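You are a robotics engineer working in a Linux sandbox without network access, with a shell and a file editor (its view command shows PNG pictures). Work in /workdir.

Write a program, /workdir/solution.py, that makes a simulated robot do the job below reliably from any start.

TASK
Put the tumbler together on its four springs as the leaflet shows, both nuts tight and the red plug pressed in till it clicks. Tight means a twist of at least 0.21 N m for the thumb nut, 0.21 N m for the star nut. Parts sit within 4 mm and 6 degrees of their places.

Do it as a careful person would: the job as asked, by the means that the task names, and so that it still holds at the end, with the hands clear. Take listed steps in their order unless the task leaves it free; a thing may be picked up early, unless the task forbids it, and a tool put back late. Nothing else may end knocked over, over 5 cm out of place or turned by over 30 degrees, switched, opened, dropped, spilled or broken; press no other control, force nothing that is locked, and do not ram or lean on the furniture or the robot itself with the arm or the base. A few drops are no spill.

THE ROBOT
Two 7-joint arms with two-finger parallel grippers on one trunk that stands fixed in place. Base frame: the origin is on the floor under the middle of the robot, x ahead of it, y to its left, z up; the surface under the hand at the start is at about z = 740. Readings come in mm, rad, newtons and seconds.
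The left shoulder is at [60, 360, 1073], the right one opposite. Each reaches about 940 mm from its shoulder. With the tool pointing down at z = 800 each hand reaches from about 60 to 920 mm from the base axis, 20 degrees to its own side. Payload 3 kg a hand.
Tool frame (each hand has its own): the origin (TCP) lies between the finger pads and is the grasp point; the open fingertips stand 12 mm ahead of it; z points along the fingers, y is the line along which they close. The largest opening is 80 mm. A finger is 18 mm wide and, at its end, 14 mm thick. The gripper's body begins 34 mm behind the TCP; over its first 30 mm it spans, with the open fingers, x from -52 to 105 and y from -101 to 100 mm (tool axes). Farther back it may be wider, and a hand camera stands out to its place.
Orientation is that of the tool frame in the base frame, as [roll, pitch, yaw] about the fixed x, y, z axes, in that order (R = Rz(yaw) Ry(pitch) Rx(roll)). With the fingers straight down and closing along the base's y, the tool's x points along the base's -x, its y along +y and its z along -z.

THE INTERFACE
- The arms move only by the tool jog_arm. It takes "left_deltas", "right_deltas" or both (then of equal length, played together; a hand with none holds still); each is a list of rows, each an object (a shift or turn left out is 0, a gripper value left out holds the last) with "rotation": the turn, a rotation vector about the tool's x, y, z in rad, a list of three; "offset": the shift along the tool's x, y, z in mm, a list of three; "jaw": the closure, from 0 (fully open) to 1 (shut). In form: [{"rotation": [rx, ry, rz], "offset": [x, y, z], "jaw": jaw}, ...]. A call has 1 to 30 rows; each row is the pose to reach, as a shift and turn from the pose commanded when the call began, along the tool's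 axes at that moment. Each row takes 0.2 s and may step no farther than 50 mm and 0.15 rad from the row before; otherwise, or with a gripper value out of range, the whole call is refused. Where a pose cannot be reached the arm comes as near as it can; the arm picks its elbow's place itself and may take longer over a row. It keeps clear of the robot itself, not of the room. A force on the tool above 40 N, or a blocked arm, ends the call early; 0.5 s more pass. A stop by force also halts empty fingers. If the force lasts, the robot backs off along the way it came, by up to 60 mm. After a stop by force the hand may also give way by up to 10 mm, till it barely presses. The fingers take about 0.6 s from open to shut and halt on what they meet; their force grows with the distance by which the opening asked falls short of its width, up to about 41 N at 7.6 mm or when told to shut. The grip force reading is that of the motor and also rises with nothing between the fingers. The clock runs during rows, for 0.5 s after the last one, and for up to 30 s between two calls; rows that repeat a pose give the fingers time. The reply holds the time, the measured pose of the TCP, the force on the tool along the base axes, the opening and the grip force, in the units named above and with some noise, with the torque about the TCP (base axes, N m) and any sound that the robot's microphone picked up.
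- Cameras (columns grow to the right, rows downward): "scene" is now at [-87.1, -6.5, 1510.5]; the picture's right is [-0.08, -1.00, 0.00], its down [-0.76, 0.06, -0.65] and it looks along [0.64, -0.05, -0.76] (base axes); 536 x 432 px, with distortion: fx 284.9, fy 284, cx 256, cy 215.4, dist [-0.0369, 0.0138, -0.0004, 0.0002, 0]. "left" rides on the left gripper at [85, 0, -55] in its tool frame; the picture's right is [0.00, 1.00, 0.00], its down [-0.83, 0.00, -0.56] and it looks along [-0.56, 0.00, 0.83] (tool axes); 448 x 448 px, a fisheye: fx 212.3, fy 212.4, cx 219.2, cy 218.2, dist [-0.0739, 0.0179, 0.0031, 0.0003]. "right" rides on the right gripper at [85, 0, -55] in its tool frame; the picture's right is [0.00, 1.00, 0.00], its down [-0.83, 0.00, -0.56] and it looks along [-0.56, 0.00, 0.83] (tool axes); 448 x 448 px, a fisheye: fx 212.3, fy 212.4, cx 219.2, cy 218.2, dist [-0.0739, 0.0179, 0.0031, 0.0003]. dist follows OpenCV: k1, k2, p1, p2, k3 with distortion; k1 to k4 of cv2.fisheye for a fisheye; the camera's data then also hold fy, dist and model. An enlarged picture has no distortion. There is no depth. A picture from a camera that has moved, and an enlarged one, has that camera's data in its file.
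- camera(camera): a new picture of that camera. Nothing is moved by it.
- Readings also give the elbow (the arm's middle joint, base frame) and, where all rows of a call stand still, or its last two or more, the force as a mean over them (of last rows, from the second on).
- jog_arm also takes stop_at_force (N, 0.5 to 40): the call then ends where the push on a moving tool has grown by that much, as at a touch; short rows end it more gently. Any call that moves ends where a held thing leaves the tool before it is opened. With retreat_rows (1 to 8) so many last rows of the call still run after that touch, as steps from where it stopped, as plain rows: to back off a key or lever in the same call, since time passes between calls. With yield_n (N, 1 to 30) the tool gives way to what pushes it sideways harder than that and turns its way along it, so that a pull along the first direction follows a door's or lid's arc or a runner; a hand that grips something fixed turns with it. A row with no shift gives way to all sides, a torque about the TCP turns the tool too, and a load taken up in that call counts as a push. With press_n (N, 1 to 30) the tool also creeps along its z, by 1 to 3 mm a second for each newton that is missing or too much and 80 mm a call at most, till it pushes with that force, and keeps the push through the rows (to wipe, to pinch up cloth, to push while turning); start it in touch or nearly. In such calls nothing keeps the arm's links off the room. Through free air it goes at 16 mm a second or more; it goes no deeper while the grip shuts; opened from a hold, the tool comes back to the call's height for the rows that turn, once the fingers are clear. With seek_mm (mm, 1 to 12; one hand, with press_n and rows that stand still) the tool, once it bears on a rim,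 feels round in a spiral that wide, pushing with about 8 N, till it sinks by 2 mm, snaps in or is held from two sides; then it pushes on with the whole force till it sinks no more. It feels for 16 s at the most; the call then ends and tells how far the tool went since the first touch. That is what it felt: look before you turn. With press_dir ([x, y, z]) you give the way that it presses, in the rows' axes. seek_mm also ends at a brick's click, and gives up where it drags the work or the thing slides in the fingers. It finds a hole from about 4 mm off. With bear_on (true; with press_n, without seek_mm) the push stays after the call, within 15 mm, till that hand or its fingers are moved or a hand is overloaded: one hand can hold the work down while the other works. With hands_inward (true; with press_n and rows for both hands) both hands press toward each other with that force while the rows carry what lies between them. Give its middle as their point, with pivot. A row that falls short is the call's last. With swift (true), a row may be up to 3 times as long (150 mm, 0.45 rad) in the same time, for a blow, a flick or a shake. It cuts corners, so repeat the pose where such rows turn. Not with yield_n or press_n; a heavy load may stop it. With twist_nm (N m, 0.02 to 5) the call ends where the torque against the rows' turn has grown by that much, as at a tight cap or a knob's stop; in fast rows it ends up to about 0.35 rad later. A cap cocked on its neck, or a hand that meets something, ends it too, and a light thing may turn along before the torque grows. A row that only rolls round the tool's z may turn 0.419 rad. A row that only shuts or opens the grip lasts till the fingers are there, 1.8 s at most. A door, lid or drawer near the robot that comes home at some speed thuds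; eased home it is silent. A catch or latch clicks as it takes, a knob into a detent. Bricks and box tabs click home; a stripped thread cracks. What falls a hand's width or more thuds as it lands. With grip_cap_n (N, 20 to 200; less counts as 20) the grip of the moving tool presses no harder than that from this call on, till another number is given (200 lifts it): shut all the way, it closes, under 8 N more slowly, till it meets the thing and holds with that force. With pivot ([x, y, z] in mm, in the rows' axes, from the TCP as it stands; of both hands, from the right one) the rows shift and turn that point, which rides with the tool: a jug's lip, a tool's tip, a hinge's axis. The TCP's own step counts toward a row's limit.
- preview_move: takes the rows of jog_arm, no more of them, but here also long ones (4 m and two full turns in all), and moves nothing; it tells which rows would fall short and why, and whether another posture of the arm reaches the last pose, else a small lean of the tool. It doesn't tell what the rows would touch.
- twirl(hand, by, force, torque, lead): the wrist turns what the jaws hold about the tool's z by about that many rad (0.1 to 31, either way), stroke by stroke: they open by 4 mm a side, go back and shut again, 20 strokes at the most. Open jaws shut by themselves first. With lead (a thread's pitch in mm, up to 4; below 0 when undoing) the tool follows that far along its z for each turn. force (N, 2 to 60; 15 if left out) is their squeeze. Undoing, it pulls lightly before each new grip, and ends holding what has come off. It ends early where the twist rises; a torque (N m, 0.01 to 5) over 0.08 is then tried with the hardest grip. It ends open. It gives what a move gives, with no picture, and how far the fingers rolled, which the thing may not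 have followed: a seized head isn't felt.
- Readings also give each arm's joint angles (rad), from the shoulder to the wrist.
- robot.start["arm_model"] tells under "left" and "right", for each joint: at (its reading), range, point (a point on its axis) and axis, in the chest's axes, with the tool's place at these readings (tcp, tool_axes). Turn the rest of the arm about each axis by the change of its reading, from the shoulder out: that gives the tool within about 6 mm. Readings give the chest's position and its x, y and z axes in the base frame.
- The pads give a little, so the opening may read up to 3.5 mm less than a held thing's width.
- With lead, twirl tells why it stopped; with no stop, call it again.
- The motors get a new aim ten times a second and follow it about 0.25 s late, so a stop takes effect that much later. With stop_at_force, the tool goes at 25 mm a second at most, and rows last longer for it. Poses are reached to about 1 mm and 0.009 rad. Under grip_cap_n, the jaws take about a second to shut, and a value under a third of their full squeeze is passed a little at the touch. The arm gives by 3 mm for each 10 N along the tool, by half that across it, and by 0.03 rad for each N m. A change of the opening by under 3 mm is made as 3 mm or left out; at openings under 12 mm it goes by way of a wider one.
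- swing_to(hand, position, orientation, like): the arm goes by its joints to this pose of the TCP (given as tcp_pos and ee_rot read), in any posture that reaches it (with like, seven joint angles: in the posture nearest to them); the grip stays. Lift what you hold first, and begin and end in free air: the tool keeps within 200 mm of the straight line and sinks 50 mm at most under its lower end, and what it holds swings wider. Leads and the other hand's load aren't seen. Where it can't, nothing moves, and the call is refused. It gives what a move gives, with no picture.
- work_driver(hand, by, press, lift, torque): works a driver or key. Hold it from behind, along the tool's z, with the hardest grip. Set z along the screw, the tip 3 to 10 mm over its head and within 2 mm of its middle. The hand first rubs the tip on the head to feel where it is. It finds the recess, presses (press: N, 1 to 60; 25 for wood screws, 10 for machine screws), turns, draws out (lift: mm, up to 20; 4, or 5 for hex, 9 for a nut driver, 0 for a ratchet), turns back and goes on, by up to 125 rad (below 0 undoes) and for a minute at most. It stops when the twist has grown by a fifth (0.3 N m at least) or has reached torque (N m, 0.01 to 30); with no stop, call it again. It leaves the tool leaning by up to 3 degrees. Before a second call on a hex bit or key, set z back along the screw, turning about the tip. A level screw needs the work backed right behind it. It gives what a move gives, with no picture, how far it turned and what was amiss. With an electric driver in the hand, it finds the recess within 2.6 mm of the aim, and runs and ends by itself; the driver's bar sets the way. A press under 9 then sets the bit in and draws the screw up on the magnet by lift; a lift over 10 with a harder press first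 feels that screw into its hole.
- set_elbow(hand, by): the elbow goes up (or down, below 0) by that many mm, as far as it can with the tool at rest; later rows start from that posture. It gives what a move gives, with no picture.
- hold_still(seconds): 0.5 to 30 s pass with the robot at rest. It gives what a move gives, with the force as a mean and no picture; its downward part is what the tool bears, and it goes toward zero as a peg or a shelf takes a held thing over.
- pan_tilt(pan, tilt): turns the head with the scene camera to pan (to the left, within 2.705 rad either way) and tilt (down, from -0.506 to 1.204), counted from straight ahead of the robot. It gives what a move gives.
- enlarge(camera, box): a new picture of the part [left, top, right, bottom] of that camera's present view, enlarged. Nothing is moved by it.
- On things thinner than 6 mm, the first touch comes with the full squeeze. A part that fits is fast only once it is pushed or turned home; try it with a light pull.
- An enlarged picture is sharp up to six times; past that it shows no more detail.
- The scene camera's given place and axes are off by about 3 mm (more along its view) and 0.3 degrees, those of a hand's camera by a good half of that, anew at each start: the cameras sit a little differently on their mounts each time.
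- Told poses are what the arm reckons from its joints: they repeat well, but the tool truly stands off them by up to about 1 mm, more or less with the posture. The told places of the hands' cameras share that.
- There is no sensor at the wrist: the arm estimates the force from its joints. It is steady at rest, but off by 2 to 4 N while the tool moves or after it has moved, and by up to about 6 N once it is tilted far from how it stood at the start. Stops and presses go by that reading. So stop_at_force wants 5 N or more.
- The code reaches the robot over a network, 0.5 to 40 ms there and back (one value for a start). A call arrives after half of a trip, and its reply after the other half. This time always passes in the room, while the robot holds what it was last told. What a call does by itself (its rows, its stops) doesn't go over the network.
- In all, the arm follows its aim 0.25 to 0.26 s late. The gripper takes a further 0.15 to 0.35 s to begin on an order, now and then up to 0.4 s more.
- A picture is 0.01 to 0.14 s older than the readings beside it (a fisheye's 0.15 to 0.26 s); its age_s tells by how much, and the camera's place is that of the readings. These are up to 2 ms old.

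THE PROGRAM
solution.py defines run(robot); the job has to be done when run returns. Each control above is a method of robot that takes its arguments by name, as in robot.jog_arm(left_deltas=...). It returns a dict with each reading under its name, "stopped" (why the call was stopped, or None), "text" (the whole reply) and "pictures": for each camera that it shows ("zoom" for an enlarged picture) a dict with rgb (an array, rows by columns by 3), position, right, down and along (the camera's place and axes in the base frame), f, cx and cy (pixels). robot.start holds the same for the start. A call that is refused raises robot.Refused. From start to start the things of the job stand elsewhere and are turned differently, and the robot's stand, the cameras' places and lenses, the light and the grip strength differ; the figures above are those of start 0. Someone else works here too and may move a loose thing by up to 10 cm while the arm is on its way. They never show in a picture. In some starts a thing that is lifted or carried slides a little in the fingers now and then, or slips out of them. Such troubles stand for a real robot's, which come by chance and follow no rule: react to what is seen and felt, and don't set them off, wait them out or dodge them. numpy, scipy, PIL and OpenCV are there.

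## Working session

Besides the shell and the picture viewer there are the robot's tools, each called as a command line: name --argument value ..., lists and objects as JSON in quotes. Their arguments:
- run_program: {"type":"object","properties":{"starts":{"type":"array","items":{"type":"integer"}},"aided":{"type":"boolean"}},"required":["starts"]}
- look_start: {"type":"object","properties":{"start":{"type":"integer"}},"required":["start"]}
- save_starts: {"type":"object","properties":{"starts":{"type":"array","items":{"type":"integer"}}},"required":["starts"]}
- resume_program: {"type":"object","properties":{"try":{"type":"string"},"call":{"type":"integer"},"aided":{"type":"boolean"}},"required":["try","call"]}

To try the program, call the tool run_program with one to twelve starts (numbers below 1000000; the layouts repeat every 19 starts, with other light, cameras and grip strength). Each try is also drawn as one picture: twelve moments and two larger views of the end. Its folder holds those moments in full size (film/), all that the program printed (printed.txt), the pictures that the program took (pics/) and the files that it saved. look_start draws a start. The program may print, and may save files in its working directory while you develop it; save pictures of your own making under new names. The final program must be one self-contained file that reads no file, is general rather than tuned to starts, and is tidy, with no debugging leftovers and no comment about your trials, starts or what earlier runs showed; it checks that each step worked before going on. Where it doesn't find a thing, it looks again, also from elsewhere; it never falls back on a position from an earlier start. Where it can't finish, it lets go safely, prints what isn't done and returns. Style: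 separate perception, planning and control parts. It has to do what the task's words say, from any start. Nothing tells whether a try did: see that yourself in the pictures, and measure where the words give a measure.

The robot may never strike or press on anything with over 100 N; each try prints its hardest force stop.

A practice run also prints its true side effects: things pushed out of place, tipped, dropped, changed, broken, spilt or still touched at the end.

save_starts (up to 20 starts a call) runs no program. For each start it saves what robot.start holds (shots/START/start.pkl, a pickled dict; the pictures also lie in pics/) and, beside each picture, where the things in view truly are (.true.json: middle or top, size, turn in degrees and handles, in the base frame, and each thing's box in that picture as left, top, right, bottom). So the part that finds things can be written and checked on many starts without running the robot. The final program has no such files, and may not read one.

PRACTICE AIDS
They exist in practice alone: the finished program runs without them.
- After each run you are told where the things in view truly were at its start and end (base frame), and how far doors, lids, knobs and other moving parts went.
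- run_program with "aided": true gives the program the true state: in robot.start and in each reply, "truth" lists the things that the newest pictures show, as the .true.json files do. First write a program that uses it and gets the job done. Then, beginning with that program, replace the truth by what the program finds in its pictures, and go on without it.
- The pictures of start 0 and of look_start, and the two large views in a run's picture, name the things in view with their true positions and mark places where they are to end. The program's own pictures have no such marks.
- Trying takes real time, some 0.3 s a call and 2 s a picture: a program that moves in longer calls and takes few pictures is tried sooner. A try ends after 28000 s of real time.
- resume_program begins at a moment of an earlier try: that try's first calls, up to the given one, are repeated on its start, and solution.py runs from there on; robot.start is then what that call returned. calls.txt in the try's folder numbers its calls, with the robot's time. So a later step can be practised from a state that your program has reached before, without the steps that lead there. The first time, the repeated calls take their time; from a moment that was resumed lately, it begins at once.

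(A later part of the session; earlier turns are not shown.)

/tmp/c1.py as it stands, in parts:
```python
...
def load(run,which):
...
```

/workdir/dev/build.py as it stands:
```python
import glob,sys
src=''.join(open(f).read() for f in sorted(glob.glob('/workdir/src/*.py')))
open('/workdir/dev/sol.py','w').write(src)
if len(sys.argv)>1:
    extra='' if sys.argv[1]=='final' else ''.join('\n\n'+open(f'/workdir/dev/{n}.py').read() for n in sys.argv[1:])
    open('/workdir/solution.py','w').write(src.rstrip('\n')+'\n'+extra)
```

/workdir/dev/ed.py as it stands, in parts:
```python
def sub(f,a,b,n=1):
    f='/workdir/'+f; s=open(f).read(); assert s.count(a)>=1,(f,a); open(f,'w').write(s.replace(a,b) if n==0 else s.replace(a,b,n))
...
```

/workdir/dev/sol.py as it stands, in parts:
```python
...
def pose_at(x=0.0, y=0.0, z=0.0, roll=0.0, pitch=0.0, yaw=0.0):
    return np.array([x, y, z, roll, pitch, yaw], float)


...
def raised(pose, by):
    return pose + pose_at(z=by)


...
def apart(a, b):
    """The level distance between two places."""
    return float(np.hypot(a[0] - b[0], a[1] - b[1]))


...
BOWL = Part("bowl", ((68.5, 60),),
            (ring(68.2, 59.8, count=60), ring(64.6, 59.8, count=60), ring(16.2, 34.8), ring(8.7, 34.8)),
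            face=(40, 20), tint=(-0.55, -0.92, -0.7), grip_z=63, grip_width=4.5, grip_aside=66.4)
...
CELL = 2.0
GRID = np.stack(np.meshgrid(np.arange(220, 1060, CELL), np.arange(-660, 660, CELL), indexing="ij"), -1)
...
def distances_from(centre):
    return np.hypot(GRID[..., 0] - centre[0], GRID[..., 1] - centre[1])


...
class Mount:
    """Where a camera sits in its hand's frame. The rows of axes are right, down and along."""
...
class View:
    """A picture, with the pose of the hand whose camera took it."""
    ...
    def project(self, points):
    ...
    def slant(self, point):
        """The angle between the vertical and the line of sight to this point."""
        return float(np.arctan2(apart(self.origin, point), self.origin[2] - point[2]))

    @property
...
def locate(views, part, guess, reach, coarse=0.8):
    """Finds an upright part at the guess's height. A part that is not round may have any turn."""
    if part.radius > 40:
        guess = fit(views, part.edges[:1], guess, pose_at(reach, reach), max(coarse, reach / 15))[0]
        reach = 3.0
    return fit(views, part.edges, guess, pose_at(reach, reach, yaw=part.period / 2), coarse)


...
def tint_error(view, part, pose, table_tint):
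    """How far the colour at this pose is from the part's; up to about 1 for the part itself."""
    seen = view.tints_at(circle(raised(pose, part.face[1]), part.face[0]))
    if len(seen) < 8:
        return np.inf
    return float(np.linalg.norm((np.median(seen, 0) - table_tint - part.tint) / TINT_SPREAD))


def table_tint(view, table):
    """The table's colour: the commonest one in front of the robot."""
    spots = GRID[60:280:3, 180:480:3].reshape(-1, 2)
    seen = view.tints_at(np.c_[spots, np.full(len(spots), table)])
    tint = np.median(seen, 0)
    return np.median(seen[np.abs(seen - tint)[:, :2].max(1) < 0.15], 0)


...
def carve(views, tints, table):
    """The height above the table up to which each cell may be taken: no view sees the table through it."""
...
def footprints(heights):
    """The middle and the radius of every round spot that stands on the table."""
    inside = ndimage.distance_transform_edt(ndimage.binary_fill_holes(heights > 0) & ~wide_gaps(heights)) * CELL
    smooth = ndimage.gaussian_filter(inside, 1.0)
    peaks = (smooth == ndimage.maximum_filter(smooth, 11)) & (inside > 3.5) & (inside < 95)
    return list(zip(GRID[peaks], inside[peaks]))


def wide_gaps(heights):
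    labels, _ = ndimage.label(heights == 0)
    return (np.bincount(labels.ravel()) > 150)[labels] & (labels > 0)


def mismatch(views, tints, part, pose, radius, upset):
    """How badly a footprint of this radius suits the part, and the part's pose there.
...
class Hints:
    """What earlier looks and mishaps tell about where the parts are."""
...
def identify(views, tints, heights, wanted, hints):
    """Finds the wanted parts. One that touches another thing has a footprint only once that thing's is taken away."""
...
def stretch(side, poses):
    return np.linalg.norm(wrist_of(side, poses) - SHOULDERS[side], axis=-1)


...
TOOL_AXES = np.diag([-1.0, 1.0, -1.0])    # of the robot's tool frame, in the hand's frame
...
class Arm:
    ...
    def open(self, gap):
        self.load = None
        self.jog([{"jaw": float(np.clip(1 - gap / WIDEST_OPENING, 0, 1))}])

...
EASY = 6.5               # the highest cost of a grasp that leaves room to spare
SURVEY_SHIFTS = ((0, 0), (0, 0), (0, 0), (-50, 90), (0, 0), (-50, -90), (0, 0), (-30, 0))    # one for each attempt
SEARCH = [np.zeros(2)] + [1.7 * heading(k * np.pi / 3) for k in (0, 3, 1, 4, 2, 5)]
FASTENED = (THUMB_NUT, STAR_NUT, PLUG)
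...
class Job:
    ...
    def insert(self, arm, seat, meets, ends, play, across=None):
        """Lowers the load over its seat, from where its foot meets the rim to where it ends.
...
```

View /tmp/v.png

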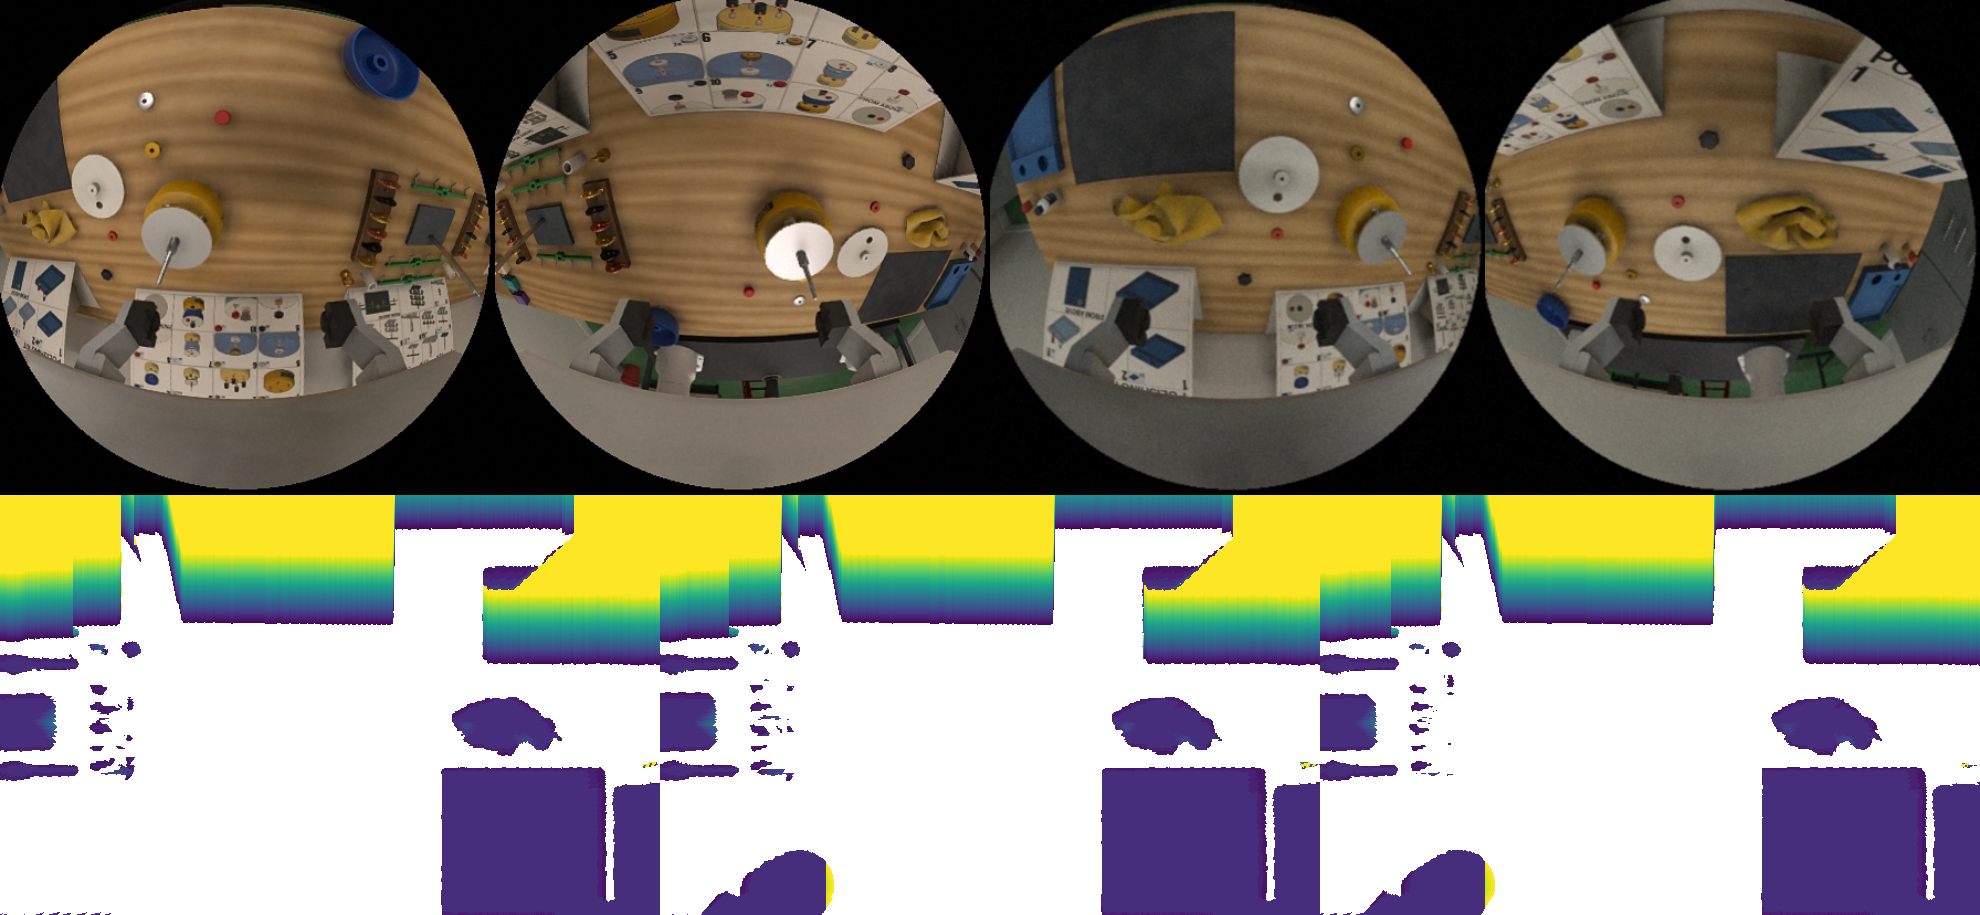

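```bash
cd /workdir && ls runs/047_start132 && tail -40 runs/047_start132/log.txt | cut -c1-200; ls runs/047_start132/film
```

```text
calls.txt
dbg.pkl
film
film.png
fits0.jpg
fits1.jpg
log.txt
pics
printed.txt
solution.py
#477   . send<survey<retry r t=817 [479.7, -229.4, 1071.1] [ 3.14  0.   -3.14] q [-0.74 -0.57  0.94 -0.1 ] F [-1.1, 1.0, 3.0] sw 0.52 Tz -0.03 gap 80.0 
#480   . straighten<send<survey r t=819 [479.8, -229.8, 1090.8] [ 3.14  0.   -3.14] q [-0.74 -0.59  0.92 -0.11] F [-1.7, 0.8, 2.4] sw 0.54 Tz -0.13 gap 80.0 
#481   . straighten<send<survey r t=821 [480.5, -229.9, 1090.2] [3.14 0.   3.14] q [ 0.29 -0.34  0.01  0.29] F [-0.9, 1.9, 2.1] sw 0.0 Tz 0.19 gap 80.0 
#482   . send<survey<retry r t=824 [605.4, -229.8, 1090.6] [ 3.14 -0.   -1.57] q [ 0.35  0.03 -0.12 -1.34] F [-1.9, 1.6, 0.6] sw 0.0 Tz -0.09 gap 80.0 
#483   . send<survey<retry r t=828 [730.1, -230.3, 1090.6] [ 3.14 -0.   -0.  ] q [ 0.19  0.41  0.   -2.95] F [-1.0, 1.9, 1.2] sw 0.0 Tz -0.18 gap 80.0 
#484   . send<survey<retry r t=829 [729.8, -230.5, 1071.3] [ 3.14 -0.   -0.  ] q [ 0.19  0.42  0.01 -2.94] F [-0.3, 2.3, 2.0] sw -0.0 Tz -0.11 gap 80.0 
#487   . park<send<look_down_on r t=833 [730.0, -230.6, 1100.4] [ 3.14  0.   -0.  ] q [ 0.18  0.41  0.01 -2.94] F [-0.7, 1.3, 1.4] sw -0.0 Tz -0.13 gap 80.0 
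#488   . park<send<look_down_on r t=837 [559.5, -560.5, 1100.4] [-3.14 -0.   -1.95] q [-0.07 -0.06 -0.3  -1.56] F [-0.5, 1.1, 1.6] sw -0.02 Tz -0.15 gap 80.0 
#489   . send<look_down_on<refine_base l t=841 [619.7, -35.4, 1100.6] [-3.14 -0.    1.92] q [ 0.56  0.43  0.08 -0.59] F [0.6, 0.9, -1.4] sw 0.04 Tz -0.07 gap 80.0 
#490   . send<look_down_on<refine_base l t=842 [619.7, -35.8, 962.7] [-3.14  0.    1.92] q [ 0.55  0.52  0.08 -0.58] F [-0.7, 0.1, -1.1] sw 0.04 Tz -0.2 gap 80.0 
#492 FIT PLATE refine_base<survey<retry [590.67  45.13 820.9    0.     0.     2.75] d [-0.12 -0.17  0.    0.    0.    0.  ] s=0.79 
#492 FIT PLATE refine_base<survey<retry [590.67  45.13 820.9    0.     0.     2.75] d [0. 0. 0. 0. 0. 0.] s=0.79 
#492 base [590.79  45.3  740.4    0.     0.     2.75] clamp(368,-11) thumb(461,-3) lid(519,-147) rubbe(640,-140) star (753,-200) plug(415,120)
#492 >> fit_next real 1061
#492 MISHAP fit_next the bowl is not to be seen
#492 >> survey  real 1064
#493   . survey<retry<run l t=848 [619.8, -35.6, 1070.5] [-3.14 -0.    1.92] q [ 0.54  0.44  0.1  -0.58] F [1.6, -1.0, -1.0] sw 0.05 Tz -0.06 gap 80.0 
#494   . open<survey<retry l t=849 [619.4, -35.5, 1071.1] [-3.14  0.    1.92] q [ 0.54  0.43  0.1  -0.58] F [0.6, -0.7, -1.3] sw 0.05 Tz -0.01 gap 80.0 
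#495   . survey<retry<run r t=849 [559.5, -559.8, 1100.4] [-3.14 -0.   -1.94] q [-0.07 -0.05 -0.3  -1.56] F [-0.9, 3.0, 0.9] sw -0.02 Tz -0.05 gap 80.0 
#496   . open<survey<retry r t=850 [559.5, -559.8, 1100.5] [-3.14 -0.   -1.94] q [-0.07 -0.05 -0.3  -1.56] F [-0.9, 2.8, 0.9] sw -0.02 Tz -0.03 gap 80.0 
#497   . send<survey<retry l t=853 [450.6, 150.1, 1070.2] [-3.14  0.    3.14] q [ 0.51 -0.31 -0.01  0.5 ] F [0.2, -0.5, -0.8] sw 0.01 Tz -0.07 gap 80.0 
#500   . send<survey<retry l t=858 [575.2, 150.0, 1070.6] [-3.14 -0.    1.57] q [ 0.54  0.03 -0.15 -1.19] F [0.4, 0.7, -3.2] sw -0.0 Tz -0.05 gap 80.0 
#501   . send<survey<retry l t=861 [701.0, 149.9, 1070.5] [-3.14  0.    0.  ] q [ 0.39  0.4  -0.09 -2.85] F [0.5, 0.7, -1.0] sw -0.04 Tz 0.02 gap 80.0 
#504   . park<send<survey l t=863 [700.8, 150.3, 1099.6] [-3.14  0.    0.  ] q [ 0.38  0.39 -0.08 -2.84] F [0.1, 0.6, -2.2] sw -0.04 Tz -0.15 gap 80.0 
#505   . park<send<survey l t=867 [560.6, 560.3, 1100.8] [-3.14  0.01  1.94] q [ 0.05 -0.05 -0.42 -1.57] F [-0.9, 0.7, -2.2] sw 0.03 Tz 0.04 gap 80.0 
#506   . send<survey<retry r t=870 [449.4, -230.4, 1100.5] [-3.14  0.   -3.14] q [ 0.12 -0.45  0.18  0.25] F [-0.8, 0.8, 0.7] sw 0.09 Tz -0.18 gap 80.0 
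#507   . send<survey<retry r t=870 [450.0, -230.3, 1070.7] [ 3.14  0.   -3.14] q [ 0.12 -0.42  0.19  0.24] F [-0.2, 2.9, 0.9] sw 0.09 Tz -0.05 gap 80.0 
#510   . send<survey<retry r t=875 [574.8, -230.6, 1071.0] [-3.14 -0.   -1.57] q [ 0.23 -0.05  0.02 -1.33] F [-1.4, 1.8, 0.7] sw 0.0 Tz -0.06 gap 80.0 
#511   . send<survey<retry r t=879 [699.8, -230.2, 1070.6] [-3.14 -0.    0.  ] q [ 0.13  0.32  0.09 -2.92] F [-2.1, 4.0, 2.2] sw -0.03 Tz -0.13 gap 80.0 
#514   . park<send<look_down_on r t=883 [699.7, -230.3, 1100.3] [-3.14 -0.    0.  ] q [ 0.12  0.31  0.09 -2.92] F [-0.4, 2.7, 3.3] sw -0.03 Tz -0.24 gap 80.0 
#515   . park<send<look_down_on r t=887 [560.1, -560.5, 1100.5] [ 3.14  0.   -1.95] q [-0.15 -0.05 -0.23 -1.57] F [-1.7, 3.1, 1.3] sw -0.01 Tz -0.15 gap 80.0 
#516   . send<look_down_on<refine_base l t=891 [619.1, -35.5, 1100.5] [-3.14  0.    1.92] q [ 0.59  0.42  0.02 -0.6 ] F [1.0, -0.3, -0.5] sw 0.01 Tz -0.19 gap 80.0 
#517   . send<look_down_on<refine_base l t=892 [619.5, -35.7, 963.1] [-3.14  0.    1.92] q [ 0.58  0.52  0.04 -0.6 ] F [1.0, 0.3, -0.8] sw 0.02 Tz -0.09 gap 80.0 
#519 FIT PLATE refine_base<survey<retry [590.19  45.13 820.9    0.     0.     2.75] d [-0.6  -0.17  0.    0.    0.    0.  ] s=0.79 
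#519 FIT PLATE refine_base<survey<retry [590.19  45.13 820.9    0.     0.     2.75] d [0. 0. 0. 0. 0. 0.] s=0.79 
#519 base [590.79  45.3  740.4    0.     0.     2.75] clamp(368,-12) thumb(461,-4) lid(519,-147) rubbe(640,-141) star (753,-201) plug(416,119)
#519 >> fit_next real 1116
#519 MISHAP fit_next the bowl is not to be seen
#520   . park<finish<run l t=898 [619.6, -35.1, 1100.4] [-3.14  0.    1.92] q [ 0.57  0.42  0.05 -0.6 ] F [0.2, -1.2, -1.2] sw 0.02 Tz 0.01 gap 80.0 
#521   . park<finish<run l t=902 [560.7, 560.7, 1100.8] [-3.14  0.    1.94] q [ 0.03 -0.05 -0.4  -1.57] F [-0.2, -0.7, -1.8] sw 0.02 Tz -0.07 gap 80.0 
00_0s.png
01_25s.png
02_80s.png
03_108s.png
04_141s.png
05_206s.png
06_267s.png
07_388s.png
08_482s.png
09_595s.png
10_818s.png
11_902s.png
```

```bash
cd /workdir && cat dev/debug.py | head -120; python dev/build.py && cat > /tmp/t132.py <<'E'
import sys,pickle,numpy as np
sys.path.insert(0,'/workdir/dev')
import sol
from sol import *
D=pickle.load(open('/workdir/runs/047_start132/dbg.pkl','rb'))
S=D['surveys']
print(S[2].keys(), [type(x) for x in S[2]['views'][0]])
def views_of(s): return [View(p,h,Mount(o,a)) for p,h,o,a in s['views']]
def fp2(heights):
    mask = ndimage.binary_fill_holes(heights > 0) & ~wide_gaps(heights)
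    inside = ndimage.distance_transform_edt(np.pad(mask,1))[1:-1,1:-1] * CELL
    smooth = ndimage.gaussian_filter(inside, 1.0)
    peaks = (smooth == ndimage.maximum_filter(smooth, 11)) & (inside > 3.5) & (inside < 95)
    return list(zip(GRID[peaks], inside[peaks]))
for k in (2,3,5,7):
    s=S[k]; V=views_of(s); T=[table_tint(v,s['table']) for v in V]
    H=carve(V,T,s['table'])
    for name,f in (('old',footprints),('pad',fp2)):
        for c,r in f(H):
            if apart(c,(282,376))<90:
                print(k,name,c,round(r,1),mismatch(V,T,BOWL,pose_at(*c,s['table']),r,False))
E
python /tmp/t132.py
```

```text
# ======================= development only =======================
import pickle, sys, time, traceback
np.set_printoptions(precision=2, suppress=True, linewidth=220)
STOP_AFTER = 99
NAMES = {'tumbler base': 'base', 'coil spring': 'spring', 'shaker plate': 'plate', 'tumbler bowl': 'bowl', 'tumbler lid': 'lid', 'filler plug': 'plug'}
class Dbg:
    n = 0; truth = []; recs = []; log = None; t0 = time.time(); tiles = []; job = None; last = None; surveys = []; stances = []; moves = []
def L(*a):
    print(f'#{Dbg.n}', *a, file=Dbg.log, flush=True)
def caller(skip=('fit', 'locate', 'fit_', 'call', 'jog', 'follow', 'move', 'go', 'travel', 'rest', 'w', '<listcomp>', 'locate_')):
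    f = sys._getframe(2); out = []
    while f and len(out) < 3:
        if f.f_code.co_name not in skip: out.append(f.f_code.co_name)
        f = f.f_back
    return out
class Proxy:
    def __init__(s, robot): s.robot = robot; s.start = robot.start; s.Refused = robot.Refused
    def __getattr__(s, name):
        def call(**k):
            r = getattr(s.robot, name)(**k); Dbg.n += 1
            if 'truth' in r and name in ('camera', 'enlarge'):
                Dbg.truth = [dict(t, name=NAMES.get(t['name'], t['name'])) for t in r['truth'] if 'centre' in t]
            if name in ('jog_arm', 'twirl', 'swing_to', 'set_elbow'):
                h = k.get('hand') or ('left' if 'left_deltas' in k else 'right'); Dbg.last = r
                keys = ('clock', 'left_', 'right_', 'chest', 'head', 'left joints', 'right joints', 'stops so far')
                ex = ' | '.join(l for l in r['text'].split('\n') if l and not l.startswith(keys)).replace("the force on the tool changed by as much as was asked; the commanded pose now lies on the row's line, as far along as the tool got", "TOUCH")
                L('  .', '<'.join(caller()), h[0], f"t={r['clock']:.0f}", r[h + '_tcp_pos'], np.array(r[h + '_ee_rot']), 'q', np.array(r[h + '_joint angles'])[[0, 1, 2, 6]], 'F', r[h + '_force'], 'sw', round(swivel_of(h, Dbg.job.arms[h].pose if False else np.r_[r[h + '_tcp_pos'], Rotation.from_matrix(Rotation.from_euler('xyz', r[h + '_ee_rot']).as_matrix() @ TOOL_AXES).as_euler('xyz')], np.array(r[h + '_elbow'])), 2), 'Tz', r[h + '_torque'][2], 'gap', r[h + '_finger_gap'], ex)
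                Dbg.moves.append((Dbg.n, h, r[h + '_tcp_pos'], r[h + '_ee_rot'], r[h + '_joint angles'], r[h + '_elbow']))
                if 'left the tool' in ex: L('SLIP', '<'.join(caller()), r[h + '_tcp_pos'])
                if 'out of reach' in ex or 'short' in ex: L('SHORT', ex[:200])
            return r
        return call
def ename(edges):
    for k, v in globals().items():
        if isinstance(v, Part) and any(e in v.edges for e in edges): return k
        if k == 'STANCES':
            for L_ in v.values():
                for m in L_:
                    if edges is m.edges: return f'{m.name[:5]}@{np.degrees(m.tilt):.0f}'
        if k.endswith(('_EDGES', '_UNDERSIDE')) and any(e in v for e in edges): return k
def overlay(view, edges, pose, text, size=300):
    im = view.picture['rgb']; k = size / im.shape[0]
    im = cv2.resize(im, None, fx=k, fy=k, interpolation=cv2.INTER_AREA).copy()
    for u in (view.project(trace(edges, pose, view.origin)[0]) + .5) * k - .5:
        if abs(u).max() < 1e4: cv2.circle(im, (int(u[0] * 8), int(u[1] * 8)), 5, (0, 255, 0), -1, cv2.LINE_AA, 3)
    cv2.putText(im, text, (2, 12), 0, .42, (255, 255, 0), 1, cv2.LINE_AA)
    return im[:size, :size]
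_fit = fit
def fit(views, edges, guess, span, *a, **k):
    pose, score = _fit(views, edges, guess, span, *a, **k)
    v = views[0]; c = caller()
    if v.picture.get('model') != 'fisheye' and c[0] != 'calibrate' and 'candidate' not in c:
        n = ename(edges); part = globals().get(n); tr = ''
        if isinstance(part, Part):
            w = pose if v.hand.any() else compose(next(a for a in Dbg.job.arms.values() if a.load).pose, pose)
            T = [t for t in Dbg.truth if t['name'] == part.name]
            if T:
                t = min(T, key=lambda t: apart(t['centre'], w)); mid = place(w, [0, 0, part.height / 2])
                tr = f"err {mid - t['centre']} yaw {np.degrees(w[5]):.0f}/{t['yaw']:.0f} tilt {t['tilt']}"
                if not v.hand.any(): tr += f" inhand {place(invert(next(a for a in Dbg.job.arms.values() if a.load).pose), t['centre'])}"
        L('FIT', n, '<'.join(c), pose, 'd', pose - guess, f's={score:.2f}', tr)
        Dbg.recs.append(dict(n=Dbg.n, name=n, by=c, pic=v.picture, hand=v.hand, mount=(v.mount.origin, v.mount.axes), guess=np.array(guess), span=span, pose=pose.copy(), score=score, truth=Dbg.truth, held=[(a.pose, a.load.pose.copy(), a.gap) for a in Dbg.job.arms.values() if a.load]))
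        tile = overlay(v, edges, pose, f'{Dbg.n} {n} {c[0]} {score:.2f}')
        if Dbg.tiles and Dbg.tiles[-1][0] == Dbg.n: Dbg.tiles.pop()
        Dbg.tiles.append((Dbg.n, tile))
    return pose, score
_tint = tint_error
def tint_error(view, part, pose, tint):
    e = _tint(view, part, pose, tint)
    if caller()[0] == 'inspect': L('TINT', part.name, f'{e:.2f}')
    return e
_judge = judge_stance
def judge_stance(views, part, guess):
    m, pose, score = _judge(views, part, guess)
    T = [t for t in Dbg.truth if t['name'] == part.name]; t = min(T, key=lambda t: apart(t['centre'], pose)) if T else {}
    L('STANCE', part.name, f'{np.degrees(m.tilt):.0f}', pose, f's={score:.2f}', 'true', t.get('tilt'), t.get('centre'))
    Dbg.stances.append(dict(truth=t, name=part.name, guess=guess, views=[(x.picture, x.hand, x.mount.origin, x.mount.axes) for x in views]))
    for v in views: Dbg.tiles.append((-1, overlay(v, m.edges, pose, f'{Dbg.n} {part.name[:5]}@{np.degrees(m.tilt):.0f} {score:.2f}')))
    return m, pose, score
def wrap(cls, name, after=None):
    f = getattr(cls, name)
    def w(self, *a, **k):
        L('>>', name, *[x.name if isinstance(x, Part) else x.side if isinstance(x, Arm) else (x.part.name, x.pose) if isinstance(x, Thing) else '' for x in a], f'real {time.time() - Dbg.t0:.0f}')
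        try: r = f(self, *a, **k)
        except Mishap as m: L('MISHAP', name, m); raise
        if after: after(self, r, *a)
        return r
    setattr(cls, name, w)
def after_survey(job, r, *a):
    w = job.world; L('base', w.base, ' '.join(f'{t.part.name[:5]}({t.pose[0]:.0f},{t.pose[1]:.0f})' for t in w.loose))
    Dbg.surveys.append(dict(views=[(v.picture, v.hand, v.mount.origin, v.mount.axes) for v in job.survey_views[0]], table=w.table, base=w.base.copy(), clutter=w.clutter, loose=[(t.part.name, t.pose.copy()) for t in w.loose], n=Dbg.n))
class Enough(Exception): pass
def after_fit(job, r):
    L('STATE', ' '.join(f"{t['name']}:{t['centre']}/{t['yaw']:.0f}/{t['tilt']}" for t in Dbg.truth if t['centre'][2] > 775 and apart(t['centre'], job.world.base) < 70))
    if job.world.done >= STOP_AFTER: raise Enough
wrap(Job, 'true_up', after_fit); wrap(Job, 'survey', after_survey); wrap(Job, 'fit_next', after_fit)
wrap(Job, 'calibrate', lambda job, r, arm: L('mount', arm.mount.origin, 'base', job.world.base, 'table', job.world.table))
for _n in ('pick', 'put_aside', 'insert', 'tighten', 'shift', 'hand_over', 'make_room'): wrap(Job, _n)
def after_base(job, r):
    L('BASE', job.world.base, np.degrees(job.world.base[5]), [(t['centre'], t['yaw']) for t in Dbg.truth if t['name'] == 'base'])
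    if STOP_AFTER == 0: raise Enough
wrap(Job, 'measure_base', after_base)
_init = Job.__init__
def _i(self, robot): _init(self, robot); Dbg.job = self
Job.__init__ = _i
_run = run
def run(robot):
    Dbg.log = open('log.txt', 'w'); Dbg.t0 = time.time()
    try: _run(Proxy(robot))
    except Enough: print('enough')
    except Exception: L(traceback.format_exc()); print(traceback.format_exc()[-700:])
    print(f'calls {Dbg.n} real {time.time() - Dbg.t0:.0f} fitted {Dbg.job.world.done}')
    dump()
def dump():
    pickle.dump(dict(recs=Dbg.recs, surveys=Dbg.surveys, stances=Dbg.stances, moves=Dbg.moves), open('dbg.pkl', 'wb'))
    T = [t for _, t in Dbg.tiles]
    for i in range(0, len(T), 24):
        t = T[i:i + 24]; t += [np.zeros_like(t[0])] * (-len(t) % 6)
        cv2.imwrite(f'fits{i // 24}.jpg', np.vstack([np.hstack(t[j:j + 6]) for j in range(0, len(t), 6)])[..., ::-1], [1, 92])
dict_keys(['views', 'table', 'base', 'clutter', 'loose', 'n']) [<class 'dict'>, <class 'numpy.ndarray'>, <class 'numpy.ndarray'>, <class 'numpy.ndarray'>]
2 old [220. 422.] 86.8 (inf, array([220. , 422. , 740.4,   0. ,   0. ,   0. ]))
2 pad [284. 380.] 64.5 (np.float64(2.118806121600982), array([280.35      , 374.40833333, 740.4       ,   0.        ,
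         0.        ,   0.        ]))
3 old [220. 424.] 86.8 (inf, array([220. , 424. , 740.4,   0. ,   0. ,   0. ]))
3 pad [284. 380.] 64.6 (np.float64(2.007224159873977), array([280.90833333, 375.325     , 740.4       ,   0.        ,
         0.        ,   0.        ]))
5 old [220. 422.] 85.0 (inf, array([220. , 422. , 740.4,   0. ,   0. ,   0. ]))
5 pad [284. 380.] 64.4 (np.float64(2.0307535095337537), array([281.275     , 374.88333333, 740.4       ,   0.        ,
         0.        ,   0.        ]))
7 old [220. 424.] 86.8 (inf, array([220. , 424. , 740.4,   0. ,   0. ,   0. ]))
7 pad [282. 382.] 64.0 (np.float64(1.961499710857237), array([280.81666667, 375.95      , 740.4       ,   0.        ,
         0.        ,   0.        ]))
```

```bash
cd /workdir && cat >> /tmp/t132.py <<'E'
for k in (2,3,5,7):
    s=S[k]; V=views_of(s); T=[table_tint(v,s['table']) for v in V]
    pose=pose_at(281,375,s['table'])
    print(k,[(round(v.slant(pose),2), round(tint_error(v,BOWL,pose,t),2), round(locate([v],BOWL,pose,3,1.5)[1],2), v.project(raised(pose,30)[:3]).round()) for v,t in zip(V,T)])
E
python /tmp/t132.py | tail -4
```

```text
2 [(0.57, 0.51, 0.58, array([343.,  57.])), (0.98, 0.77, 0.31, array([146., 295.])), (1.01, 3.24, 0.04, array([442., 109.])), (1.13, 0.3, 0.41, array([ 62., 281.]))]
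3 [(0.58, 0.51, 0.59, array([343.,  56.])), (0.98, 0.78, 0.36, array([147., 295.])), (1.01, 3.36, 0.03, array([442., 111.])), (1.13, 0.36, 0.45, array([ 62., 280.]))]
5 [(0.58, 0.46, 0.59, array([343.,  56.])), (0.98, 0.78, 0.34, array([147., 295.])), (1.01, 3.39, 0.03, array([443., 109.])), (1.13, 0.33, 0.46, array([ 62., 280.]))]
7 [(0.58, 0.53, 0.59, array([343.,  56.])), (0.98, 0.75, 0.36, array([147., 296.])), (1.01, 3.48, 0.04, array([442., 110.])), (1.12, 0.3, 0.43, array([ 62., 281.]))]
```

```bash
cd /workdir && cp dev/sol.py /tmp/sol_old.py && python - <<'E'
import sys; sys.path.insert(0,'dev')
from ed import *
sub('src/b_perception.py','''    inside = ndimage.distance_transform_edt(ndimage.binary_fill_holes(heights > 0) & ~wide_gaps(heights)) * CELL
''','''    taken = ndimage.binary_fill_holes(heights > 0) & ~wide_gaps(heights)
    inside = CELL * ndimage.distance_transform_edt(np.pad(taken, 1))[1:-1, 1:-1]
''',1)
sub('src/b_perception.py','''        """The angle between the vertical and the line of sight to this point."""
        return float(np.arctan2(apart(self.origin, point), self.origin[2] - point[2]))
''','''        """The angle between the vertical and the line of sight to this point; a half turn if it is out of view."""
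        if apart(self.project(point[:3]), (self.picture["cx"], self.picture["cy"])) > len(self.picture["rgb"]) / 2:
            return np.pi
        return float(np.arctan2(apart(self.origin, point), self.origin[2] - point[2]))
''',1)
sub('src/e_job.py','''SURVEY_SHIFTS = ((0, 0), (0, 0), (0, 0), (-50, 90), (0, 0), (-50, -90), (0, 0), (-30, 0))    # one for each attempt
''','''# Of the places that the table is mapped from, one for each attempt at a step.
SURVEY_SHIFTS = ((0, 0), (0, 0), (0, 0), (-50, 90), (-50, -90), (0, 0), (-100, 160), (-100, -160), (-30, 0), (0, 0))
''',1)
E
grep -n "slant(" src/*.py; python dev/build.py; python /tmp/t132.py | head -8
cat > /tmp/reg.py <<'E'
import sys,pickle,glob,numpy as np,importlib.util
from multiprocessing import Pool
def load(p,n):
    sp=importlib.util.spec_from_file_location(n,p); m=importlib.util.module_from_spec(sp); sys.modules[n]=m; sp.loader.exec_module(m); return m
new=load('/workdir/dev/sol.py','sol'); old=load('/tmp/sol_old.py','old')
def job(f):
    try: S=pickle.load(open(f,'rb'))['surveys']
    except Exception as e: return f,[str(e)]
    out=[]
    for k in (0,1):
        if k>=len(S): break
        s=S[k]; res=[]
        for m in (old,new):
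            V=[m.View(p,h,m.Mount(o,a)) for p,h,o,a in s['views']]; T=[m.table_tint(v,s['table']) for v in V]
            H=m.carve(V,T,s['table']); hints=m.Hints()
            if k: hints.barred=m.distances_from(s['base'])>m.WORK_AREA
            wanted=[(m.BASE,s['table'])]+[(st.part,s['table']) for st in m.STEPS]
            res.append(m.identify(V,T,H,wanted,hints))
        for a in res[0]:
            if a is not None and not any(b is not None and b.part.name==a.part.name and old.apart(a.pose,b.pose)<4 for b in res[1]):
                out.append((k,'lost',a.part.name,a.pose[:2].round(),[b.pose[:2].round() for b in res[1] if b is not None and b.part.name==a.part.name]))
        if sum(x is None for x in res[0])!=sum(x is None for x in res[1]): out.append((k,'none',sum(x is None for x in res[0]),sum(x is None for x in res[1])))
    return f,out
if __name__=='__main__':
    F=sorted(f for r in ('036','038','040','041','047') for f in glob.glob(f'/workdir/runs/{r}_*/dbg.pkl'))
    print(len(F))
    with Pool(4) as p:
        for f,o in p.imap(job,F):
            if o: print(f,o,flush=True)
E
nproc; time python /tmp/reg.py
```

```text
src/a_head.py:164:    def aslant(self):
src/b_perception.py:60:    def slant(self, point):
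src/b_perception.py:246:    steepest = sorted(zip(views, tints), key=lambda sight: sight[0].slant(pose))[:3]
dict_keys(['views', 'table', 'base', 'clutter', 'loose', 'n']) [<class 'dict'>, <class 'numpy.ndarray'>, <class 'numpy.ndarray'>, <class 'numpy.ndarray'>]
2 old [284. 380.] 64.5 (np.float64(1.3433534880549378), array([280.15833333, 374.23333333, 740.4       ,   0.        ,
         0.        ,   0.        ]))
2 pad [284. 380.] 64.5 (np.float64(1.3433534880549378), array([280.15833333, 374.23333333, 740.4       ,   0.        ,
         0.        ,   0.        ]))
3 old [284. 380.] 64.6 (np.float64(1.2257331436360466), array([279.93333333, 374.84166667, 740.4       ,   0.        ,
         0.        ,   0.        ]))
3 pad [284. 380.] 64.6 (np.float64(1.2257331436360466), array([279.93333333, 374.84166667, 740.4       ,   0.        ,
2
48
/workdir/runs/036_start68/dbg.pkl [(1, 'lost', 'spring', array([800., 292.]), [array([ 747., -164.]), array([819.,  73.]), array([ 805., -112.]), array([850., 421.])])]
/workdir/runs/038_start101/dbg.pkl [(0, 'lost', 'spring', array([747., 452.]), [array([446., 150.]), array([439., -69.]), array([ 732., -130.]), array([756., 465.])])]
Still running in the background as job /tmp/bash_jobs.1000/9d5f7de57079 (pid 13976).
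```

```bash
cd /workdir; cat /tmp/bash_jobs.1000/9d5f7de57079/stdout | tail -20 | cut -c1-400; cat /tmp/bash_jobs.1000/9d5f7de57079/stderr; grep -m3 " base \[" runs/036_start68/log.txt runs/038_start101/log.txt | cut -c1-330
```

```text
src/a_head.py:164:    def aslant(self):
src/b_perception.py:60:    def slant(self, point):
src/b_perception.py:246:    steepest = sorted(zip(views, tints), key=lambda sight: sight[0].slant(pose))[:3]
dict_keys(['views', 'table', 'base', 'clutter', 'loose', 'n']) [<class 'dict'>, <class 'numpy.ndarray'>, <class 'numpy.ndarray'>, <class 'numpy.ndarray'>]
2 old [284. 380.] 64.5 (np.float64(1.3433534880549378), array([280.15833333, 374.23333333, 740.4       ,   0.        ,
         0.        ,   0.        ]))
2 pad [284. 380.] 64.5 (np.float64(1.3433534880549378), array([280.15833333, 374.23333333, 740.4       ,   0.        ,
         0.        ,   0.        ]))
3 old [284. 380.] 64.6 (np.float64(1.2257331436360466), array([279.93333333, 374.84166667, 740.4       ,   0.        ,
         0.        ,   0.        ]))
3 pad [284. 380.] 64.6 (np.float64(1.2257331436360466), array([279.93333333, 374.84166667, 740.4       ,   0.        ,
2
48
/workdir/runs/036_start68/dbg.pkl [(1, 'lost', 'spring', array([800., 292.]), [array([ 747., -164.]), array([819.,  73.]), array([ 805., -112.]), array([850., 421.])])]
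/workdir/runs/038_start101/dbg.pkl [(0, 'lost', 'spring', array([747., 452.]), [array([446., 150.]), array([439., -69.]), array([ 732., -130.]), array([756., 465.])])]
/workdir/runs/047_start129/dbg.pkl [(0, 'lost', 'spring', array([ 715., -156.]), [array([589., -29.]), array([ 695., -260.]), array([745., 648.]), array([ 758., -120.])])]

real	19m12.859s
user	37m47.165s
sys	0m1.773s
runs/036_start68/log.txt:#29 base [683.93  34.84 740.     0.     0.    -0.1 ] sprin(817,73) sprin(747,-164) sprin(806,-113) sprin(800,292) plate(825,199) bowl(625,236) clamp(767,-323) thumb(624,-125) lid(491,-145) rubbe(697,-74) star (795,-40) plug(796,-175)
runs/036_start68/log.txt:#62 mount [-85.57   0.08  54.96] base [683.93  34.84 740.2    0.     0.    -0.1 ] table 740.2
runs/036_start68/log.txt:#91 mount [-84.83  -2.04  55.77] base [684.27  35.24 740.2    0.     0.    -0.1 ] table 740.2
runs/038_start101/log.txt:#30 base [574.71  53.16 740.     0.     0.     0.02] sprin(446,150) sprin(439,-69) sprin(732,-130) sprin(747,452) plate(704,262) bowl(462,276) clamp(378,92) thumb(761,-73) lid(569,-125) rubbe(721,-182) star (799,-239) plug(448,90)
runs/038_start101/log.txt:#63 mount [-85.31   1.51  58.14] base [574.71  53.16 740.5    0.     0.     0.02] table 740.5
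runs/038_start101/log.txt:#95 mount [-85.04   1.9   53.9 ] base [576.21  53.55 740.5    0.     0.     0.03] table 740.5
```

```bash
cd /workdir && cat > /tmp/t68.py <<'E'
import sys,pickle,numpy as np
sys.path.insert(0,'/tmp')
from reg import old,new
for f,k,pts in (('036_start68',1,[(800,292),(850,421),(819,73),(747,-164),(805,-112)]),('047_start129',0,[(715,-156),(745,648),(758,-120)]),('038_start101',0,[(747,452),(756,465)])):
    s=pickle.load(open(f'/workdir/runs/{f}/dbg.pkl','rb'))['surveys'][k]
    for m in (old,new):
        V=[m.View(p,h,m.Mount(o,a)) for p,h,o,a in s['views']]; T=[m.table_tint(v,s['table']) for v in V]
        H=m.carve(V,T,s['table'])
        for c,r in m.footprints(H):
            if any(m.apart(c,p)<16 for p in pts):
                pose=m.pose_at(*c,s['table'])
                print(f,m.__name__,c,round(r,1),round(m.mismatch(V,T,m.SPRING,pose,r,False)[0],2),[round(v.slant(pose),2) for v in V],[round(m.tint_error(v,m.SPRING,pose,t),1) for v,t in zip(V,T)])
E
python /tmp/t68.py; grep " base \[" runs/036_start68/log.txt | cut -c1-200 | head -8; grep MISHAP runs/036_start68/log.txt; python - <<'E'
import json,glob
for s in (11,):
    for f in glob.glob(f'/workdir/shots/{s}/pics/*scene*.true.json'):
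        d=json.load(open(f)); d=d if isinstance(d,list) else d.get('things',d)
        print([(t['name'],t.get('centre') or t.get('top')) for t in d])
E
```

```text
036_start68 old [ 742. -166.] 6.3 0.37 [0.88, 0.7, 0.74, 0.24] [0.3, 0.3, 0.2, 0.4]
036_start68 old [ 804. -114.] 4.5 0.78 [0.9, 0.6, 0.83, 0.29] [0.3, 0.5, 0.3, 0.2]
036_start68 old [804. 294.] 6.3 1.32 [0.85, 0.36, 1.05, 0.93] [0.5, 0.5, 0.5, 0.5]
036_start68 old [818.  72.] 7.2 0.62 [0.84, 0.2, 0.93, 0.66] [0.4, 0.2, 0.1, 0.3]
036_start68 old [852. 414.] 10.2 2.73 [0.94, 0.61, 1.12, 1.03] [1.4, 0.2, 0.1, inf]
036_start68 sol [ 742. -166.] 6.3 0.37 [0.88, 0.7, 0.74, 0.24] [0.3, 0.3, 0.2, 0.4]
036_start68 sol [ 804. -114.] 4.5 0.78 [0.9, 0.6, 0.83, 0.29] [0.3, 0.5, 0.3, 0.2]
036_start68 sol [804. 294.] 6.3 1.32 [0.85, 0.36, 1.05, 0.93] [0.5, 0.5, 0.5, 0.5]
036_start68 sol [818.  72.] 7.2 0.62 [0.84, 0.2, 0.93, 0.66] [0.4, 0.2, 0.1, 0.3]
036_start68 sol [852. 414.] 10.2 1.04 [0.94, 0.61, 1.12, 3.14] [1.4, 0.2, 0.1, inf]
047_start129 old [ 710. -158.] 4.0 1.13 [0.85, 0.7, 0.7, 0.32] [0.2, 0.5, 0.5, 0.5]
047_start129 old [746. 658.] 12.0 1.78 [1.01, 0.93, 1.19, 1.16] [0.1, 0.3, 0.1, inf]
047_start129 old [ 754. -124.] 4.0 0.88 [0.86, 0.63, 0.77, 0.31] [0.3, 0.4, 0.2, 0.6]
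047_start129 sol [ 710. -158.] 4.0 1.13 [0.85, 0.7, 0.7, 0.32] [0.2, 0.5, 0.5, 0.5]
047_start129 sol [744. 652.] 8.0 1.13 [1.01, 0.92, 1.19, 3.14] [0.1, 0.1, 0.1, inf]
047_start129 sol [ 754. -124.] 4.0 0.88 [0.86, 0.63, 0.77, 0.31] [0.3, 0.4, 0.2, 0.6]
038_start101 old [752. 446.] 6.0 2.04 [0.88, 0.67, 1.1, 1.05] [0.2, 0.4, 0.1, 1.1]
038_start101 old [758. 472.] 6.3 2.27 [0.9, 0.7, 1.12, 1.07] [0.1, 0.4, 0.2, inf]
038_start101 sol [752. 446.] 6.0 2.04 [0.88, 0.67, 1.1, 1.05] [0.2, 0.4, 0.1, 1.1]
038_start101 sol [758. 472.] 6.3 1.43 [0.9, 0.7, 1.12, 3.14] [0.1, 0.4, 0.2, inf]
#29 base [683.93  34.84 740.     0.     0.    -0.1 ] sprin(817,73) sprin(747,-164) sprin(806,-113) sprin(800,292) plate(825,199) bowl(625,236) clamp(767,-323) thumb(624,-125) lid(491,-145) rubbe(697,-
#62 mount [-85.57   0.08  54.96] base [683.93  34.84 740.2    0.     0.    -0.1 ] table 740.2
#91 mount [-84.83  -2.04  55.77] base [684.27  35.24 740.2    0.     0.    -0.1 ] table 740.2
#121 base [684.27  35.24 740.2    0.     0.    -0.1 ] sprin(747,-164) sprin(800,292) sprin(805,-112) sprin(819,73) plate(825,198) bowl(624,236) clamp(768,-324) thumb(624,-125) lid(492,-145) rubbe(697,
#452 base [683.01  35.04 740.2    0.     0.    -1.67] thumb(623,-130) lid(492,-145) rubbe(698,-74) star (795,-40) plug(796,-176)
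#420 MISHAP fit_next the thumb nut slipped out of the fingers
[('tumbler base', [685.0, 36.0, 776.0]), ('coil spring', [747.0, -165.0, 755.0]), ('coil spring', [803.0, 294.0, 755.0]), ('coil spring', [819.0, 73.0, 755.0]), ('coil spring', [806.0, -114.0, 755.0]), ('shaker plate', [825.0, 200.0, 796.0]), ('tumbler bowl', [624.0, 236.0, 770.0]), ('clamp washer', [767.0, -323.0, 744.0]), ('tumbler lid', [492.0, -144.0, 751.0]), ('rubber washer', [697.0, -74.0, 744.0]), ('thumb nut', [624.0, -125.0, 747.0]), ('star nut', [796.0, -40.0, 749.0]), ('filler plug', [796.0, -176.0, 749.0]), ('copper fan pendant', [605.0, 375.0, 770.0]), ('cloth', [696.0, -417.0, 756.0]), ('black fan pendant', [641.0, 375.0, 770.0])]
```

```bash
cd /workdir && python - <<'E'
import sys; sys.path.insert(0,'dev')
from ed import *
sub('src/b_perception.py','''        """The angle between the vertical and the line of sight to this point; a half turn if it is out of view."""
        if apart(self.project(point[:3]), (self.picture["cx"], self.picture["cy"])) > len(self.picture["rgb"]) / 2:
            return np.pi
''','''        """The angle between the vertical and the line of sight to this point."""
''',1)
E
python dev/build.py; cat dev/p6.py | head -60; grep -n "SLIP\|MISHAP\|mount\|BASE \[" runs/047_start132/log.txt | head -8 | cut -c1-200; python - <<'E'
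import pickle,numpy as np,sys,glob
sys.path.insert(0,'dev')
from sol import *
s=pickle.load(open('shots/0/start.pkl','rb'))
for j in s['arm_model']['left']['joints'] if 'joints' in s['arm_model']['left'] else s['arm_model']['left'].items(): print(j)
R=[]
for f in glob.glob('runs/04[017]_*/dbg.pkl'):
    try: M=pickle.load(open(f,'rb'))['moves']
    except Exception: continue
    for n,h,p,r,q,e in M:
        pose=np.r_[p,Rotation.from_matrix(Rotation.from_euler('xyz',r).as_matrix()@TOOL_AXES).as_euler('xyz')]
        R.append((stretch(h,pose),q[3]))
R=np.array(R); o=R[np.argsort(R[:,0])]
print(o[:400:40].round(2)); print(np.polyfit(R[R[:,0]<420,1],R[R[:,0]<420,0],1))
E
```

```text
COUNT = 3
_treat = treatments; FORCE = [None]
def treatments(thing):
    T = _treat(thing)
    return T[-1:] if FORCE[0] is thing else T
_detour = detour
def detour(thing, way, poses):
    return _detour(thing, way, poses) + (6 * np.abs(np.sin(poses[:, 5] - thing.pose[5] - FORCE[1])) + 12 * abs(way[1] - FORCE[2]) if thing.part.grip == 'anyhow' and len(FORCE) > 1 else 0)
def run(robot):
    Dbg.log = open('log.txt', 'w'); Dbg.t0 = time.time()
    rng = np.random.default_rng(int(robot.start['left_tcp_pos'][0] * 10))
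    robot = Proxy(robot); job = Job(robot)
    try:
        job.retry("find the base", job.measure_base, look_first=True)
        w = job.world; kinds = [STAR_NUT, PLUG, SPRING, [RUBBER_WASHER, THUMB_NUT][rng.integers(2)]]
        if SPRING not in kinds: kinds[-1] = SPRING
        for part in kinds:
            state = {}
            def drop():
                thing = min([t for t in w.loose if t.part is part], key=lambda t: job.best_grasp(SIDES, t).cost)
                arm = job.arms[job.best_grasp(SIDES, thing).side]; job.pick(arm, thing); load = arm.load
                goal = plan_parking(w, arm.side, arm.aim, load, job.fitters()); job.send(arm, raised(goal, rng.uniform(90, 160)))
                p = arm.aim.copy(); p[4] = rng.uniform(0.9, 1.4); arm.move(p)
                state['at'] = place(arm.pose, load.pose[:3]); arm.open(arm.gap + 20); robot.hold_still(seconds=3.0)
                arm.go(pose_at(*arm.aim[:2], max(arm.aim[2], 1020), yaw=arm.aim[5])); arm.look_round()
                state['known'] = [t.pose for t in w.loose if t.part is part]
                T = [t for t in Dbg.truth if t['name'] == part.name and all(apart(t['centre'], k) > 8 for k in state['known'])]
                state['t'] = min(T, key=lambda t: apart(t['centre'], state['at'])) if T else None
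            job.retry('drop', drop); t = state['t']
            if t is None: print(part.name, 'gone'); continue
            if t['tilt'] < 10: print(part.name, 'upright'); w.loose.append(Thing(part, pose_at(*t['centre'][:2], w.table))); continue
            w.hints.upset.add(part); n0 = Dbg.n; seq = []
            def right():
                T = [x for x in w.loose if x.part.kind is part and all(apart(x.pose, k) > 8 for k in state['known'])]
                if not T: raise Mishap('not seen', part)
                thing = T[0]
                for _ in range(4):
                    job.inspect(thing); seq.append(round(np.degrees(thing.part.tilt)))
                    if thing.part is part: return
                    if len(seq) == 1: FORCE[:] = [thing, rng.uniform(0.5, 2.6), rng.choice([-0.49, -0.28, 0.0])]; seq.append(f'turn {FORCE[1]:.1f} pitch {FORCE[2]}')
                    thing = job.shift(thing)
                raise Mishap('stays fallen')
            try: job.retry('right', right, look_first=True)
            finally: print(part.name, t['tilt'], t['centre'], seq, 'now', [x['tilt'] for x in Dbg.truth if x['name'] == part.name], 'calls', Dbg.n - n0)
    except Exception: print(traceback.format_exc()[-500:]); L(traceback.format_exc())
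    print(f'calls {Dbg.n} real {time.time() - Dbg.t0:.0f}')
    dump()
92:#63 mount [-85.45   1.16  55.21] base [589.1   45.23 740.4    0.     0.    -0.39] table 740.4
157:#94 mount [-84.16   0.46  54.86] base [590.79  45.3  740.4    0.     0.    -0.39] table 740.4
184:#126 BASE [590.79  45.3  740.4    0.     0.     2.75] 157.68077467948308 []
393:#325 SLIP send<look_down_on<aim_at [402.0, 308.1, 988.9]
394:#325 MISHAP fit_next the bowl slipped out of the fingers
419:#354 MISHAP fit_next the bowl is not to be seen
442:#381 MISHAP fit_next the bowl is not to be seen
465:#408 MISHAP fit_next the bowl is not to be seen
('at', [0.21188, 0.0288, 0.0918, 2.18114, -0.00297, 0.93183, 0.30526])
('range', [[-2.86234, 2.86234], [-1.72788, 1.72788], [-2.86234, 2.86234], [0.10472, 3.03687], [-2.86234, 2.86234], [-0.57596, 3.12414], [-3.64774, 2.07694]])
('point', [[60.0, 360.0, 0.0], [60.0, 360.0, 0.0], [68.9, 358.1, 315.9], [147.6, 333.4, 313.5], [488.5, 226.2, 150.7], [488.5, 226.2, 150.7], [572.5, 199.7, 43.7]])
('axis', [[0.0, 0.0, -1.0], [0.2102, 0.9776, 0.0], [-0.0282, 0.0061, -0.9996], [0.2989, 0.9543, -0.0026], [-0.7655, 0.2414, 0.5965], [0.3006, 0.9538, -0.0003], [0.0001, 0.0002, 1.0]])
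('slides', [False, False, False, False, False, False, False])
('tcp', [572.5, 199.7, -56.3])
('tool_axes', [[-1.0, 0.0, 0.0001], [0.0, 1.0, -0.0002], [-0.0001, -0.0002, -1.0]])
[[203.45   3.04]
 [255.8    2.9 ]
 [264.52   2.88]
 [275.16   2.84]
 [285.74   2.81]
 [305.8    2.75]
 [317.82   2.71]
 [325.09   2.69]
 [330.84   2.67]
 [335.49   2.66]]
[-293.89863443 1112.91625854]
```

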